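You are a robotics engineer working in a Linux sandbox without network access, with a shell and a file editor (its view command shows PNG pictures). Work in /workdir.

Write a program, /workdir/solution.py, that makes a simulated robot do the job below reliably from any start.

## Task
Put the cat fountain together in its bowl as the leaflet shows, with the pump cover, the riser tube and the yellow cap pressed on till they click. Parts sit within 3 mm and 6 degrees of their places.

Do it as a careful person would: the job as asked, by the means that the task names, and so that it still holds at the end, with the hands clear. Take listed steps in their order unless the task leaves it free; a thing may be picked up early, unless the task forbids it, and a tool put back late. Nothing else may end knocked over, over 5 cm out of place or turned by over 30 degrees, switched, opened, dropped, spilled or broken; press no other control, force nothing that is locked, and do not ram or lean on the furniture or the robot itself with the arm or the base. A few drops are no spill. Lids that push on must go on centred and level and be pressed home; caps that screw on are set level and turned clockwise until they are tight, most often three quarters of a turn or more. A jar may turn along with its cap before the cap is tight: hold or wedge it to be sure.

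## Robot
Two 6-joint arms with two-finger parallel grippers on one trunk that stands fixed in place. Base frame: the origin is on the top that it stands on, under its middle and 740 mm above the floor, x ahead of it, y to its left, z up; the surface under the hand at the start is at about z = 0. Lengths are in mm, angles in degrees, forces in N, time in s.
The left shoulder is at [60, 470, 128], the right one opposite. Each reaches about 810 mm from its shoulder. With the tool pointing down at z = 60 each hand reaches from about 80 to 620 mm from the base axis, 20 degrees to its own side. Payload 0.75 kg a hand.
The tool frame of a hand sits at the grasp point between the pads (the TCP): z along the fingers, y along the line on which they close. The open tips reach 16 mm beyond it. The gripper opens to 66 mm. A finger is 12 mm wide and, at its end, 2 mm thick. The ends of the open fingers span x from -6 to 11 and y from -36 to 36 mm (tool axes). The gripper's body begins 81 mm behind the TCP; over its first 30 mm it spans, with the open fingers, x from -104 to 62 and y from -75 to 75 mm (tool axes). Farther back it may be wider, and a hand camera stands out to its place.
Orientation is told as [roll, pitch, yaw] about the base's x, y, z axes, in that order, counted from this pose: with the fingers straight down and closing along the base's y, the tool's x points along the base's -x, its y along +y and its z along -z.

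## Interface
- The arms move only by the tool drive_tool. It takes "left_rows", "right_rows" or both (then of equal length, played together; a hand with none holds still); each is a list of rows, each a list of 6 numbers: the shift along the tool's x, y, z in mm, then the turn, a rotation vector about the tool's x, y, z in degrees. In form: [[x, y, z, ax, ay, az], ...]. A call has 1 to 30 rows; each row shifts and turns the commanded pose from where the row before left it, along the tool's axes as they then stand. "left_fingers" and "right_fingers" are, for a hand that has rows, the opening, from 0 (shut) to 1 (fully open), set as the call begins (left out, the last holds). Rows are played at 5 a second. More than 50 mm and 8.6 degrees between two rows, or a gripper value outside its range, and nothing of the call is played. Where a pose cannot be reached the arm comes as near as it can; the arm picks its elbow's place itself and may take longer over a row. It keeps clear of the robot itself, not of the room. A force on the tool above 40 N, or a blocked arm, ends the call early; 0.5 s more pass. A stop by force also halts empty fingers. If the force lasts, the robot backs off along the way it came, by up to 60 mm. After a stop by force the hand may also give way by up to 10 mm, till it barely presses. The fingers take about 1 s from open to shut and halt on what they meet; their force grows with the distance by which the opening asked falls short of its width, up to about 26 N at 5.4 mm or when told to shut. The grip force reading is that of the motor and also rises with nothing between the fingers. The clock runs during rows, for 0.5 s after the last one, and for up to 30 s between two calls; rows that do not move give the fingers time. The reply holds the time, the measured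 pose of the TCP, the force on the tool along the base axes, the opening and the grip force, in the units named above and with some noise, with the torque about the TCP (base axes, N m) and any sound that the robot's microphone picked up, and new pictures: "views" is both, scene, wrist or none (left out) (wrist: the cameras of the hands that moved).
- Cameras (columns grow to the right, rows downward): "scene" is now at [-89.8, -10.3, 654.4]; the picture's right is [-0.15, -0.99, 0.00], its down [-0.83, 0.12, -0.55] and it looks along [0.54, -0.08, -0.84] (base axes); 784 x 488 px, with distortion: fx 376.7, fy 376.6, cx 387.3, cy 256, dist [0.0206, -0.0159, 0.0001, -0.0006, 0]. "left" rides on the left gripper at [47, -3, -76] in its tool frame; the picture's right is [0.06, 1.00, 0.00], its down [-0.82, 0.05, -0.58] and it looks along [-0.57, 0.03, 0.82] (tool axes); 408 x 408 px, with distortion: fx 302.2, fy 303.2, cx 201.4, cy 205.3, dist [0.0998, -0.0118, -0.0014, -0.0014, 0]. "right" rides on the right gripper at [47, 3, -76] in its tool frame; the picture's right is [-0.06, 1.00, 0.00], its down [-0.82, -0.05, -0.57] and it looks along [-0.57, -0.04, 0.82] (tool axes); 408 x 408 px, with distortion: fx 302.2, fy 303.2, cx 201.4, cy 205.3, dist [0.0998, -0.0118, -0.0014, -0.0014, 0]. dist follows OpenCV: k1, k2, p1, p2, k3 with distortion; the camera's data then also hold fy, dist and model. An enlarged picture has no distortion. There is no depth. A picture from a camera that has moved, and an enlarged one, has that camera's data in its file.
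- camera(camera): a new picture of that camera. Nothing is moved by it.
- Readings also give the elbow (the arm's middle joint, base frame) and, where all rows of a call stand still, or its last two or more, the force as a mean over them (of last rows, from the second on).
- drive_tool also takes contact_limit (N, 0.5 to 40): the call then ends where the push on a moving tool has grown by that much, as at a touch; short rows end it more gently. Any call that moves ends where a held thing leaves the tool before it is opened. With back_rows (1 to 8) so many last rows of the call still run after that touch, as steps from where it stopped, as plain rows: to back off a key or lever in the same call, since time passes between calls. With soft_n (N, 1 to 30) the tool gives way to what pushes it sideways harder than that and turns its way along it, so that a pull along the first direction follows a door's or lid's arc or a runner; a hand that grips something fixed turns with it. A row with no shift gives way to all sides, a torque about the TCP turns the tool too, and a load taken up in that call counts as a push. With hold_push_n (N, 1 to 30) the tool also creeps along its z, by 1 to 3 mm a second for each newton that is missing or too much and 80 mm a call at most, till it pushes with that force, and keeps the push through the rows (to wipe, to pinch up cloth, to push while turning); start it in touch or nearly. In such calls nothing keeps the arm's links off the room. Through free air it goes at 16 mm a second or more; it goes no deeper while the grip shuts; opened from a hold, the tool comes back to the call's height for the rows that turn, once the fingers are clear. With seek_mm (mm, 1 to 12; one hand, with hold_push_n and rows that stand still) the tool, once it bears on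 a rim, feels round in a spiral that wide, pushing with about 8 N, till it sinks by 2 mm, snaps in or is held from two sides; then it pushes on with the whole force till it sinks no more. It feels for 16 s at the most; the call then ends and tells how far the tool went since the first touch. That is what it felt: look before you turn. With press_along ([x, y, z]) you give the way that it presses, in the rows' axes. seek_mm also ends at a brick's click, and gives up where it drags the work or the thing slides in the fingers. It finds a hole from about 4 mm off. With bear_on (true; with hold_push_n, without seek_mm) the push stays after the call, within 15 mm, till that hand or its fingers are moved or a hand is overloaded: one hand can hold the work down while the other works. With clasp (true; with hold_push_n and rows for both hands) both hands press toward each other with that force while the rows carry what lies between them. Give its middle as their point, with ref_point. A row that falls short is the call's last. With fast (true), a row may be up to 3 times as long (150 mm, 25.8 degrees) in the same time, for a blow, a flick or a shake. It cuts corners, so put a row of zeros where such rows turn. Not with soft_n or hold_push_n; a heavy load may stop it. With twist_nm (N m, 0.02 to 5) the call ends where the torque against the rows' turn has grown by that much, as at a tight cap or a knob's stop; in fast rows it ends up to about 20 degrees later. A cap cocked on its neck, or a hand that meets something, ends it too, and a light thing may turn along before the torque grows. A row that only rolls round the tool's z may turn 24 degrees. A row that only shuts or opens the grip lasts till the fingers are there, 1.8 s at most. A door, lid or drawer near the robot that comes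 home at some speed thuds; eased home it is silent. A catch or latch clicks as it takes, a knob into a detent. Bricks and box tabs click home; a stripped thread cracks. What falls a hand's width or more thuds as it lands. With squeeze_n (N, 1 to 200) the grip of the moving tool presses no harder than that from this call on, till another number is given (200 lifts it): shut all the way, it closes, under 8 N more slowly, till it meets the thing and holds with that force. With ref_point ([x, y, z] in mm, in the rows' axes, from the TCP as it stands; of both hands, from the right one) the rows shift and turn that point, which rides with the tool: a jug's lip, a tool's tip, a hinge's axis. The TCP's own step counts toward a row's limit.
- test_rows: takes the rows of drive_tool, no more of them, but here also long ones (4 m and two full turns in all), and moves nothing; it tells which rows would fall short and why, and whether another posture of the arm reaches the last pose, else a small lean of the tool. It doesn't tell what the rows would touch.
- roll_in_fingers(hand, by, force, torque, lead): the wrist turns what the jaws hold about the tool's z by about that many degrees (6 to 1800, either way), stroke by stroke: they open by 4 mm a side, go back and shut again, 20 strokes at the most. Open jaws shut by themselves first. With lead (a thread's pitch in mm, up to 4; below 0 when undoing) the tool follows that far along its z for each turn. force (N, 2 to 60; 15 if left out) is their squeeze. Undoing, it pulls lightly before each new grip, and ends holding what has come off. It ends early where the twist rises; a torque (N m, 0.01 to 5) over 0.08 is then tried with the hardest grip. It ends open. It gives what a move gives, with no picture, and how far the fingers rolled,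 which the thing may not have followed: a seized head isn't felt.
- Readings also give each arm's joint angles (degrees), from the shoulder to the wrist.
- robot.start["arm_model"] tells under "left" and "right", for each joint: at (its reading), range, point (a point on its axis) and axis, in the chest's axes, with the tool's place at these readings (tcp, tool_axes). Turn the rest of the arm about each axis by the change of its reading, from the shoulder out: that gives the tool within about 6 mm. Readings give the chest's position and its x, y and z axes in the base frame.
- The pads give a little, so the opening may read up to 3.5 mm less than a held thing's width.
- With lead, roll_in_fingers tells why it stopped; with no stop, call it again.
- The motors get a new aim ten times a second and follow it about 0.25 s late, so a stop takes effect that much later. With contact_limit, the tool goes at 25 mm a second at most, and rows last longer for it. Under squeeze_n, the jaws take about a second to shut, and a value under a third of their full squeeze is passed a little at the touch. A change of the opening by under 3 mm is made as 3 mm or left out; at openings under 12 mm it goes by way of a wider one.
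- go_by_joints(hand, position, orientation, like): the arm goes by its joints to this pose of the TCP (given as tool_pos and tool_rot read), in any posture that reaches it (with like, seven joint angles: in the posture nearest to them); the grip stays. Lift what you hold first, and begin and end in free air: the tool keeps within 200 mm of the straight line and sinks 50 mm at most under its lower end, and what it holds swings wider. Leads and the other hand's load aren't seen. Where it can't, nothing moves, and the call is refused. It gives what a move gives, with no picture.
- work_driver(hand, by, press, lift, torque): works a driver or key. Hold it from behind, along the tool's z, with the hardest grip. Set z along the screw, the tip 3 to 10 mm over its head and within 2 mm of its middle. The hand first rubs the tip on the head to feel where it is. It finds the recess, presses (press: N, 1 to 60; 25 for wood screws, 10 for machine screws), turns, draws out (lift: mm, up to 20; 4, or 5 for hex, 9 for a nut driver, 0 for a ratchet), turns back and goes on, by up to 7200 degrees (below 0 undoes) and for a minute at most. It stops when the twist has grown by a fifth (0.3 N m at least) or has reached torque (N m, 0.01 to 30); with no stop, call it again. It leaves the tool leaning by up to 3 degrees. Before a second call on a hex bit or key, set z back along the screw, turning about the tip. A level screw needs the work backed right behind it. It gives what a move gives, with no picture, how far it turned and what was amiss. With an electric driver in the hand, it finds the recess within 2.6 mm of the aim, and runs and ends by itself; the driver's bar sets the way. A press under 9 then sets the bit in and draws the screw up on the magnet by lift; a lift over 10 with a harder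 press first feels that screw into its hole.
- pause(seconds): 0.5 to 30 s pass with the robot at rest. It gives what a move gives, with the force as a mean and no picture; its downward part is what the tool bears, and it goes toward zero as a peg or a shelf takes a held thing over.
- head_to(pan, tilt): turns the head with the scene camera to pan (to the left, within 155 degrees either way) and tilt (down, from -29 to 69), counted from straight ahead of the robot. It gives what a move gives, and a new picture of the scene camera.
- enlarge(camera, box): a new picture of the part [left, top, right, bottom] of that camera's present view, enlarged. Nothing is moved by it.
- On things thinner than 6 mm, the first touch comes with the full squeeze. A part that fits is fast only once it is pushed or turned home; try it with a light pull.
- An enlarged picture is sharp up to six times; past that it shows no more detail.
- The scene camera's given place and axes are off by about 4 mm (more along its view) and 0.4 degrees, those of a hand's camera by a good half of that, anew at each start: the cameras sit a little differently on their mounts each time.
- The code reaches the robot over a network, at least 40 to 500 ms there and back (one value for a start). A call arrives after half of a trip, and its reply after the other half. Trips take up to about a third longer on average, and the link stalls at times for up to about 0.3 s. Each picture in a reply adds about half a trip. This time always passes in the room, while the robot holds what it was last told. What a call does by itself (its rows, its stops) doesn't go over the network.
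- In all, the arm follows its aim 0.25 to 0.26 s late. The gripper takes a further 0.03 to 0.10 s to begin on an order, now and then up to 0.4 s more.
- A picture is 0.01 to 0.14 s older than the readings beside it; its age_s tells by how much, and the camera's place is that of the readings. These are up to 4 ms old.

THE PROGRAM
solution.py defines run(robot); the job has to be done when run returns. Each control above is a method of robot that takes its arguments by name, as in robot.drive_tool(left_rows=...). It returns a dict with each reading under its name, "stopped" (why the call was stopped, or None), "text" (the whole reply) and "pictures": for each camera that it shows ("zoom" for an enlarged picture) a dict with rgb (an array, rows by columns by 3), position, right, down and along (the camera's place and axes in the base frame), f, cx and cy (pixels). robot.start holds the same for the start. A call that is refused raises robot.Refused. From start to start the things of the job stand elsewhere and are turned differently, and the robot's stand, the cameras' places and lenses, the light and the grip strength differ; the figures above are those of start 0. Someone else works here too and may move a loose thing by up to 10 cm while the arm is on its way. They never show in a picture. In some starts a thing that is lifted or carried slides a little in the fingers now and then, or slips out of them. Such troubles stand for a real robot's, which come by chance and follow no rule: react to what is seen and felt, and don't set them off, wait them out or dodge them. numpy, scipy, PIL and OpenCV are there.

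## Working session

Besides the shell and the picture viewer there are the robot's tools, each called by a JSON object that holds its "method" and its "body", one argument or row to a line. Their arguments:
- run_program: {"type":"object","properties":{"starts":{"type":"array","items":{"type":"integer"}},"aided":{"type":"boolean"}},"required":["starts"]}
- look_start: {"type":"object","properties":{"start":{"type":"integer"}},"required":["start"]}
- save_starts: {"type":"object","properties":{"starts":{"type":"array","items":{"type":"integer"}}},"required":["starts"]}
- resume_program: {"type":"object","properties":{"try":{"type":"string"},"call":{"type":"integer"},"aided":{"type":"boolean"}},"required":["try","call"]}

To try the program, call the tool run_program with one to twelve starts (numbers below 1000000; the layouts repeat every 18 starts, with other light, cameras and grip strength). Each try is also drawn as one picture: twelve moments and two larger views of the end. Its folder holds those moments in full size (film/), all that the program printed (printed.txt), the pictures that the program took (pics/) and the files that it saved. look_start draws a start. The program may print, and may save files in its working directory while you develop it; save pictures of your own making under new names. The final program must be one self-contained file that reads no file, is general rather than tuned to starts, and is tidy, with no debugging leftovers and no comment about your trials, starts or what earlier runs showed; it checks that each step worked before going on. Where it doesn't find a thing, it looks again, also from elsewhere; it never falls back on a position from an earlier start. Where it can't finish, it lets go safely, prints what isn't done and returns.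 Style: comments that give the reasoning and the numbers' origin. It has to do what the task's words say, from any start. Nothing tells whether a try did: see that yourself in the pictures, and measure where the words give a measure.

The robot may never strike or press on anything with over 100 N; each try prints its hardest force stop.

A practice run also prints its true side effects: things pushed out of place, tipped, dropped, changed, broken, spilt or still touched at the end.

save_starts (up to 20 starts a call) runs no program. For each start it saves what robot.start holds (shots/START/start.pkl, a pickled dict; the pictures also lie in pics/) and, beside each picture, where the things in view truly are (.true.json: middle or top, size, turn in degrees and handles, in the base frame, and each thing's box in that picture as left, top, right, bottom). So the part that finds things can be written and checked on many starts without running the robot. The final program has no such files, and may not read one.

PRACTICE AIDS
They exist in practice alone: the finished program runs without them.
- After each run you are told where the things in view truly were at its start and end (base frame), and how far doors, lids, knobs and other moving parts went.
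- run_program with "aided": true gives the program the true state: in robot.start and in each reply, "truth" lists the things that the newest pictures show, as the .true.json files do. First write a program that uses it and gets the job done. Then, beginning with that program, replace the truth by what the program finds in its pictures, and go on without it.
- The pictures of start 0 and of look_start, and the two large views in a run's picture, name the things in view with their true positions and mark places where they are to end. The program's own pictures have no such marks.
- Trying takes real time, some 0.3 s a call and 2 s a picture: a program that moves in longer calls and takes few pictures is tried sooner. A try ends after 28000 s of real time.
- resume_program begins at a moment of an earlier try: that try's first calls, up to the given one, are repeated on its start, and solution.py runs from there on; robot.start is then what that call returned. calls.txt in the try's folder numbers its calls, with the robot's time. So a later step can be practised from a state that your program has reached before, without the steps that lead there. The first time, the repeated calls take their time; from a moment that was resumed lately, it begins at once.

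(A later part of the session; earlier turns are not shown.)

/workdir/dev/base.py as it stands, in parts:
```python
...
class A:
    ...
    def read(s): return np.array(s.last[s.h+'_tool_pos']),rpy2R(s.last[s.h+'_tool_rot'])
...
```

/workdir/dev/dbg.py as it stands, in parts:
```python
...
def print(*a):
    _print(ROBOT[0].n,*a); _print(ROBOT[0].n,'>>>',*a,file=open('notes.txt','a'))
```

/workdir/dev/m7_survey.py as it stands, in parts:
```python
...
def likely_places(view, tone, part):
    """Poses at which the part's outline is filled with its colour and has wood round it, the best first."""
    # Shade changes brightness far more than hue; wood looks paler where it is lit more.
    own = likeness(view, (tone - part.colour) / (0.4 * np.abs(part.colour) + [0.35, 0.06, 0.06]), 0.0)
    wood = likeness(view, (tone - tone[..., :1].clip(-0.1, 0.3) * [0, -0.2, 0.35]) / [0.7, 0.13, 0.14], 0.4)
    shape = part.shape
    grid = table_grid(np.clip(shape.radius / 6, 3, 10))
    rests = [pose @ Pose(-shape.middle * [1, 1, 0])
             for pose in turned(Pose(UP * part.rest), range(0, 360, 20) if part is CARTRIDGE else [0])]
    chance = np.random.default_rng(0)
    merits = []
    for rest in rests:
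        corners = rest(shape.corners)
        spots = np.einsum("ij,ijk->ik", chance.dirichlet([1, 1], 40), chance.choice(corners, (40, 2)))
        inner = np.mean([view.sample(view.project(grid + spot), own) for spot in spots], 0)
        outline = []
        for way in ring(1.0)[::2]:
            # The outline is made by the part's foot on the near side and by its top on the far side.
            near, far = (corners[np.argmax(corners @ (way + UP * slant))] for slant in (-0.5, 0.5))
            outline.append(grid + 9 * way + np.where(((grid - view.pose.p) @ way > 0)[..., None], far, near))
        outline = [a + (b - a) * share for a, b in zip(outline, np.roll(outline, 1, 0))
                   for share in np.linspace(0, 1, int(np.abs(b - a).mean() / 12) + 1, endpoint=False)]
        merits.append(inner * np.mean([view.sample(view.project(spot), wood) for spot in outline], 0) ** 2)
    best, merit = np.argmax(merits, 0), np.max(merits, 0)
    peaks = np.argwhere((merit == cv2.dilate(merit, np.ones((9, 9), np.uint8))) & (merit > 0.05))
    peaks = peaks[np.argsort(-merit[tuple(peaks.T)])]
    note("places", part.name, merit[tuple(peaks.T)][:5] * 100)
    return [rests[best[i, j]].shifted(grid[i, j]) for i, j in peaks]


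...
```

View /workdir/pics/a.png

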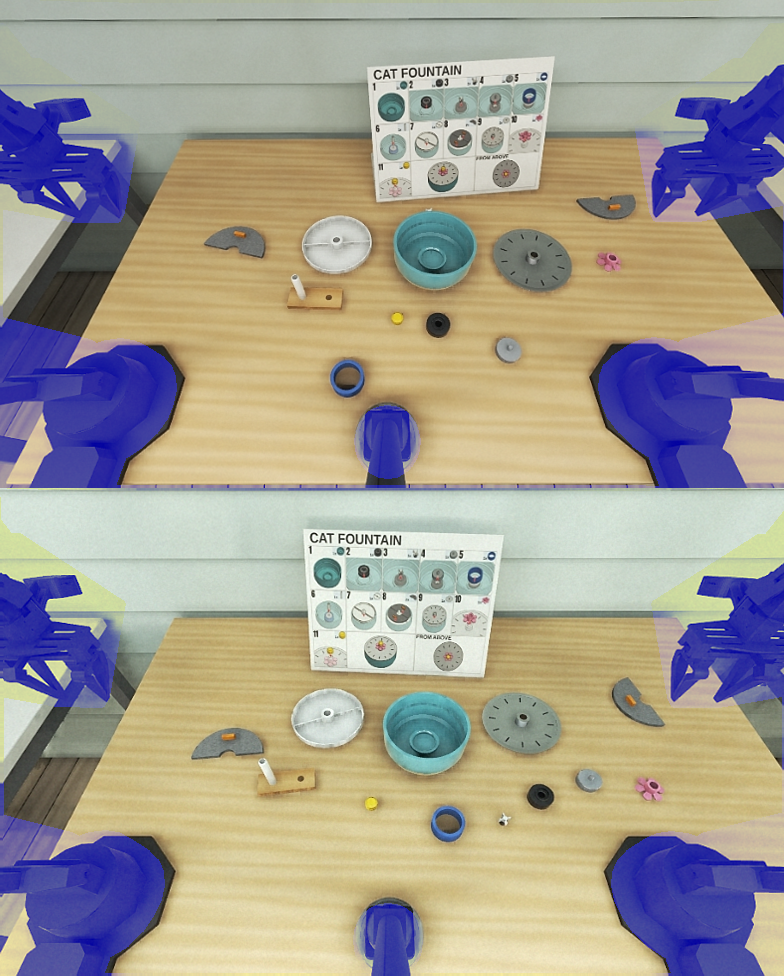

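```bash
cd /workdir/dev; python3 - <<'E'
s=open('m7_survey.py').read()
s=s.replace('''    chance = np.random.default_rng(0)
''','''    # Spots a little within the outline: each lies a fifth of the way from one corner to another.
    pairs = np.random.default_rng(0).choice(shape.corners, (2, 60))
    spots = 0.8 * pairs[0] + 0.2 * pairs[1]
''').replace('''        spots = np.einsum("ij,ijk->ik", chance.dirichlet([1, 1], 40), chance.choice(corners, (40, 2)))
''','').replace('own) for spot in spots]','own) for spot in rest(spots)]').replace('''    shape = part.shape
    grid =''','''    own, shape = own * (1 - wood), part.shape
    grid =''')
open('m7_survey.py','w').write(s)
E
time python3 s2.py 024_start16 024_start9 024_start5 020_start0 020_start1 020_start2
```

```text
bowl 0:61/17 d0 | 0:29/17 d9 | 0:31/12 d8 | 0:54/13 d6 | 0:53/14 d2 | 0:52/15 d5
leaflet 0.92 [ 4.  1. -1.] | 0.93 [ 3. -4. -1.] | 0.86 [ 5. -1. -1.] | 0.85 [ 6. -3.  1.] | 0.86 [-5. -3. -1.] | 0.87 [ 4. -7. -1.]
filter carrier 0:65/31 d5 | 0:57/19 d9 | 0:69/33 d9 | 0:81/28 d5 | 0:69/32 d5 | 0:74/22 d12
drinking dish 0:73/48 d3 | 0:56/47 d5 | 0:81/52 d7 | 0:75/60 d4 | 0:74/51 d7 | 0:77/50 d8
filter cartridge 1:68/24 d7 y-6 | 0:74/24 d3 y-4 | 1:55/26 d16 y-12 | 0:68/26 d4 y1 | 0:66/25 d8 y5 | 1:49/25 d17 y9 | 0:63/33 d11 y-1 | 1:61/33 d12 y-6 | 1:59/24 d10 y8 | 0:60/24 d11 y3 | 1:59/15 d12 y-9 | 0:62/15 d12 y-2
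foam sleeve 0:34/10 d4 | 0:27/13 d5 | 0:42/19 d8 | 0:45/17 d7 | 0:32/12 d3 | 0:32/7 d10
pump 0:67/29 d4 | 0:61/26 d6 | 0:87/35 d3 | 0:84/37 d1 | 0:81/27 d9 | 0:77/36 d4
pump cover 0:91/40 d4 | 0:85/40 d12 | 0:95/42 d4 | 0:96/34 d7 | 0:96/44 d4 | 0:86/30 d3
flower 0:50/0 d3 | 0:11/0 d14 | 0:50/0 d13 | 0:56/0 d8 | 0:52/0 d4 | 0:61/0 d7
yellow cap 0:89/0 d2 | 0:72/0 d4 | 0:70/0 d14 | 0:82/0 d8 | 0:79/0 d7 | 0:86/0 d9
riser tube 0:61/27 d3 | 0:54/33 d2 | 0:63/30 d8 | 0:40/32 d5 | 0:58/37 d9 | 0:61/15 d7
impeller - [ 0.12 -0.24  0.32] | 0:57/22 d1 | 0:59/24 d13 | 0:63/22 d9 | 0:65/12 d9 | 0:40/23 d12
real	0m23.822s
user	0m23.774s
sys	0m0.794s
```

```bash
cd /workdir/dev; python3 - <<'E'
import pickle,glob,collections
C=collections.Counter()
for f in glob.glob('/workdir/runs/0[12][0-9]_*/log.pkl'):
    for n,kw,r in pickle.load(open(f,'rb')):
        if 'text' in r:
            for l in r['text'].split('\n'):
                if 'heard' in l or 'sound' in l: C[l[:100]]+=1; keys=[k for k in r if not k.startswith(('left','right'))]; ex={k:r[k] for k in keys if k not in('text','pictures','truth')}
            if r.get('stopped'): C['STOP '+r['stopped'][:110]]+=1
        if 'refused' in r: C['REF '+r['refused'][:110]]+=1
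for k,v in C.most_common(30): print(v,k)
print(ex)
E
sed -n 1,200p ../runs/020_start1/notes.txt | cut -c1-130 | head -75
```

```text
10 heard: snap
1 STOP stopped in row 2 (right hand): the held thing left the tool; the commanded pose is now the measured one
1 STOP stopped in row 11 (right hand): the held thing left the tool; the commanded pose is now the measured one
1 STOP stopped in row 6 (right hand): the held thing left the tool; the commanded pose is now the measured one
1 STOP stopped in row 5 (right hand): the held thing left the tool; the commanded pose is now the measured one
1 STOP stopped in row 3 (right hand): the held thing left the tool; the commanded pose is now the measured one
{'stopped': None, 'clock': 371.4, 'chest position': [0.2, -0.1, 128.0], 'chest axes': [[1.0, 0.0, 0.0002], [0.0, 1.0, 0.0], [-0.0002, 0.0, 1.0]], 'head pan, tilt': [0.1, 54.9], 'heard': 'snap'}
21 cal [328.4 -13.6 -0.2] 0.5 16 [ 1.7 0.3 -0.3 -4.3 0.5 -1. ] [ 0.7 -0. 0.3 -1. -0.6 -2.6]
22 PLAN pump right 1 0 [ 89. 9. 121. 0. 50. -23.] [60. 41. 64. 0. 74. -0.]
25 sight bowl 0.88/382 d[-0. -0.1 0.2 -0. 0. 0. ]
28 pick pump 0.70/361 d[-1.8 -3. -1.4 0.1 -0.3 0. ]
30 pick pump 0.67/445 d[-0.1 0.4 0.1 -0. -0.4 0. ]
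33 at grip [-0.1 1.4 0.4 0.3 -0.1 0.2]
34 width 45.0 46
36 hold pump 0.63/400 d[ 0.9 -0.1 0.2 0.2 -0.4 0. ]
39 hold pump 0.65/398 d[ 0.3 0.6 0.1 0.3 0. -0. ]
43 lined up 0.28 4.1 [-0.8 0.1 -1.9 -0. 0.4 -0.2]
44 down 0.0 [ 0.1 0.9 -0.7 -0. -0.2 0.1] [1.1 2. 0.1]
45 hold pump 0.63/398 d[-0. -0.1 -0. -0. -0.1 -0. ]
45 down [ 0.1 0.8 -0.8 -0.1 -0.3 0.1]
49 check pump 0.68/435 d[-0. 1. -0.9 -0.1 -0.2 -0. ]
50 PLAN impeller right 2 0 [ 75. 39. 69. 0. 71. -61.] [60. 41. 63. 0. 76. -0.]
52 sight pump 0.67/437 d[ 0.3 -0.1 -0.1 0. 0.1 -0. ]
54 pick impeller 0.61/286 d[-3.3 -1.6 0.4 0.3 -0.1 -0. ]
56 pick impeller 0.52/436 d[ 0. 0. -0.2 0. -0.1 0.2]
62 at grip [-0.5 -1.6 -0.7 -0.2 -0. 0. ]
63 width 19.8 21
65 hold impeller 0.59/352 d[ 0.1 -0.5 0.1 0.2 0.1 -0.2]
68 hold impeller 0.56/343 d[-0.3 -0.2 0.8 0.2 -0.3 -0.1]
77 lined up 0.26 4.0 [-0.2 1.3 0.2 0.2 -0.2 0.1]
78 down 7.6 [-0.8 -1. 7.7 -0. 0.1 0.1] [0.1 0.4 1. ]
79 hold impeller 0.57/343 d[-0.1 0.2 0. 0.3 -0.4 0.1]
79 down [-0.9 -0.8 7.7 0.2 -0.3 0.2]
83 check impeller 0.52/386 d[-0.7 -1.1 1. 1. -0.5 0.1]
83 PLAN pump cover right 0 0 [ 63. 3. 130. 0. 47. -6.] [60. 41. 63. 0. 76. -0.]
85 sight pump 0.68/396 d[-0.1 -0.4 -0.2 0. -0. -0. ]
87 pick pump cover 0.79/388 d[-1.8 -2.4 0.3 0. -0.1 0. ]
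89 pick pump cover 0.76/449 d[ 0.4 0.2 -0.1 -0.1 -0. 0. ]
97 at grip [ 0.4 0.4 0.6 -0.1 -0.2 0.4]
98 width 45.0 46
100 hold pump cover 0.74/359 d[ 1. -0.2 -0.2 -0.1 0.2 0. ]
102 hold pump cover 0.73/359 d[ 0.1 0.2 0. 0.1 -0.2 0. ]
108 lined up 0.3 6.2 [ 0.3 0.5 -0.3 -0.1 -0.2 0.1]
109 down 0.0 [-0. 0. 1.7 0.3 -0.3 -0. ] [0.9 1.2 4.6]
110 hold pump cover 0.73/359 d[ 0.1 -0. -0.2 -0.1 0.1 0. ]
110 down [ 0.1 0. 1.6 0.2 -0.2 -0. ]
112 press 10 [2.14, 3.29, 14.52] [-0.1 -0.4 1.7 0.5 -0.3 -0. ] []
114 press 17 [2.24, 3.12, 19.55] [-0.3 -0.5 1.8 0.9 -0.7 0. ] []
116 press 24 [2.63, 3.16, 20.47] [-1.1 -1.3 -2.1 1. -0.6 -0. ] ['heard: snap']
120 check pump cover 0.76/449 d[-0.9 -0.6 0.3 -0.1 0.1 0. ]
121 PLAN foam sleeve left 3 0 [104. 8. 121. -0. 51. -30.] [ 63. 41. 64. -0. 76. -57.]
125 sight pump cover 0.77/427 d[ 0.6 -0.1 0.2 -0. -0.1 -0. ]
127 pick foam sleeve 0.93/416 d[-2.2 0.3 0.7 -0.2 0. -0. ]
129 pick foam sleeve 0.90/355 d[-0.2 0.1 0.1 -0.3 0. 0. ]
132 at grip [ 0.1 -0.7 0.2 -0.1 0.3 0.4]
133 width 2.9 5.8
135 2.5 [2.7 3. 3.2 3.9 4.8 5.1 4.9 7.9 7.2 5.1 3.8 2.9 2.8 2.4 2.2 2.2 2.1 1.9 1.8 1.8 1.8 1.7 1.2 1.2]
135 hold foam sleeve 0.79/195 d[-0.4 0.9 1.2 -0.5 0.4 0. ]
138 2.5 [3. 2.5 3.1 2.7 4. 5.1 5.2 7.7 7.4 5.2 4.2 3.7 3.4 3.1 3.1 2.9 2.6 2.3 2.3 2.4 2.2 2.1 2. 1.9]
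138 hold foam sleeve 0.77/195 d[-0. -0.7 -0. 0.2 0.1 0. ]
150 lined up 0.66 8.7 [ 0.6 -1.1 0.3 0.2 0.3 0. ]
151 down 15.4 [ 1.3 -2.5 26.1 -0.8 -0.7 0. ] [-1.4 2.4 5.6]
152 2.9 [2.9 2.9 3.4 3.1 4. 4. 5.1 6.8 6. 5. 4.7 4.2 3.7 3.5 3.2 3.3 3.2 2.9 2.4 2.6 2.2 2.3 2.5 2.8]
152 hold foam sleeve 0.68/192 d[ 0.2 -0.5 1.2 -0.3 -0.3 0. ]
152 down [ 1.6 -3. 27.3 -1. -1. 0. ]
156 check foam sleeve 0.88/392 d[ 0.7 -0.3 0.6 -0.1 -0.1 -0. ]
156 PLAN riser tube left 6 10 [ 52. -17. 138. -1. 48. 3.] [61. 35. 62. -0. 73. 1.]
158 sight pump cover 0.79/384 d[ 0.1 -0. -0.2 0.2 -0.1 0. ]
160 pick riser tube 0.81/215 d[-1.4 -0.3 1. -0.2 -0.2 0. ]
162 pick riser tube 0.73/236 d[-0. 0. 0.1 -0.2 -0.3 -0. ]
164 at grip [-0.2 0. -0.6 0.5 0.6 0. ]
165 width 13.0 14.6
167 hold riser tube 0.89/110 d[ 0.3 -0.5 0.1 -0.6 -0.9 -0. ]
170 hold riser tube 0.88/110 d[ 0.2 -0.2 -0. 0. 0. 0. ]
177 lined up 0.13 5.7 [ 0.8 0.1 -3.5 0.7 0.2 -0. ]
178 down 0.0 [ 1. -0.9 2.4 -0.3 -0.3 0. ] [-0.8 1.6 1. ]
179 hold riser tube 0.79/112 d[-1.2 1.6 -0.6 1.2 1.3 0. ]
179 down [-0.3 0.7 1.8 0.9 1. 0. ]
181 press 10 [-0.65, -0.34, 11.57] [-0.5 2.3 2.3 1.3 1.1 0. ] []
183 press 17 [-0.13, -0.56, 17.65] [-1.5 3.7 1.7 1.9 1.2 -0. ] ['heard: snap']
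187 check riser tube 0.75/234 d[ 0.6 0. 1.2 -0.3 -0.2 -0. ]
187 PLAN filter carrier left 8 10 [ 40. 19. 106. 11. 49. -61.] [61. 36. 66. -0. 68. 1.]
```

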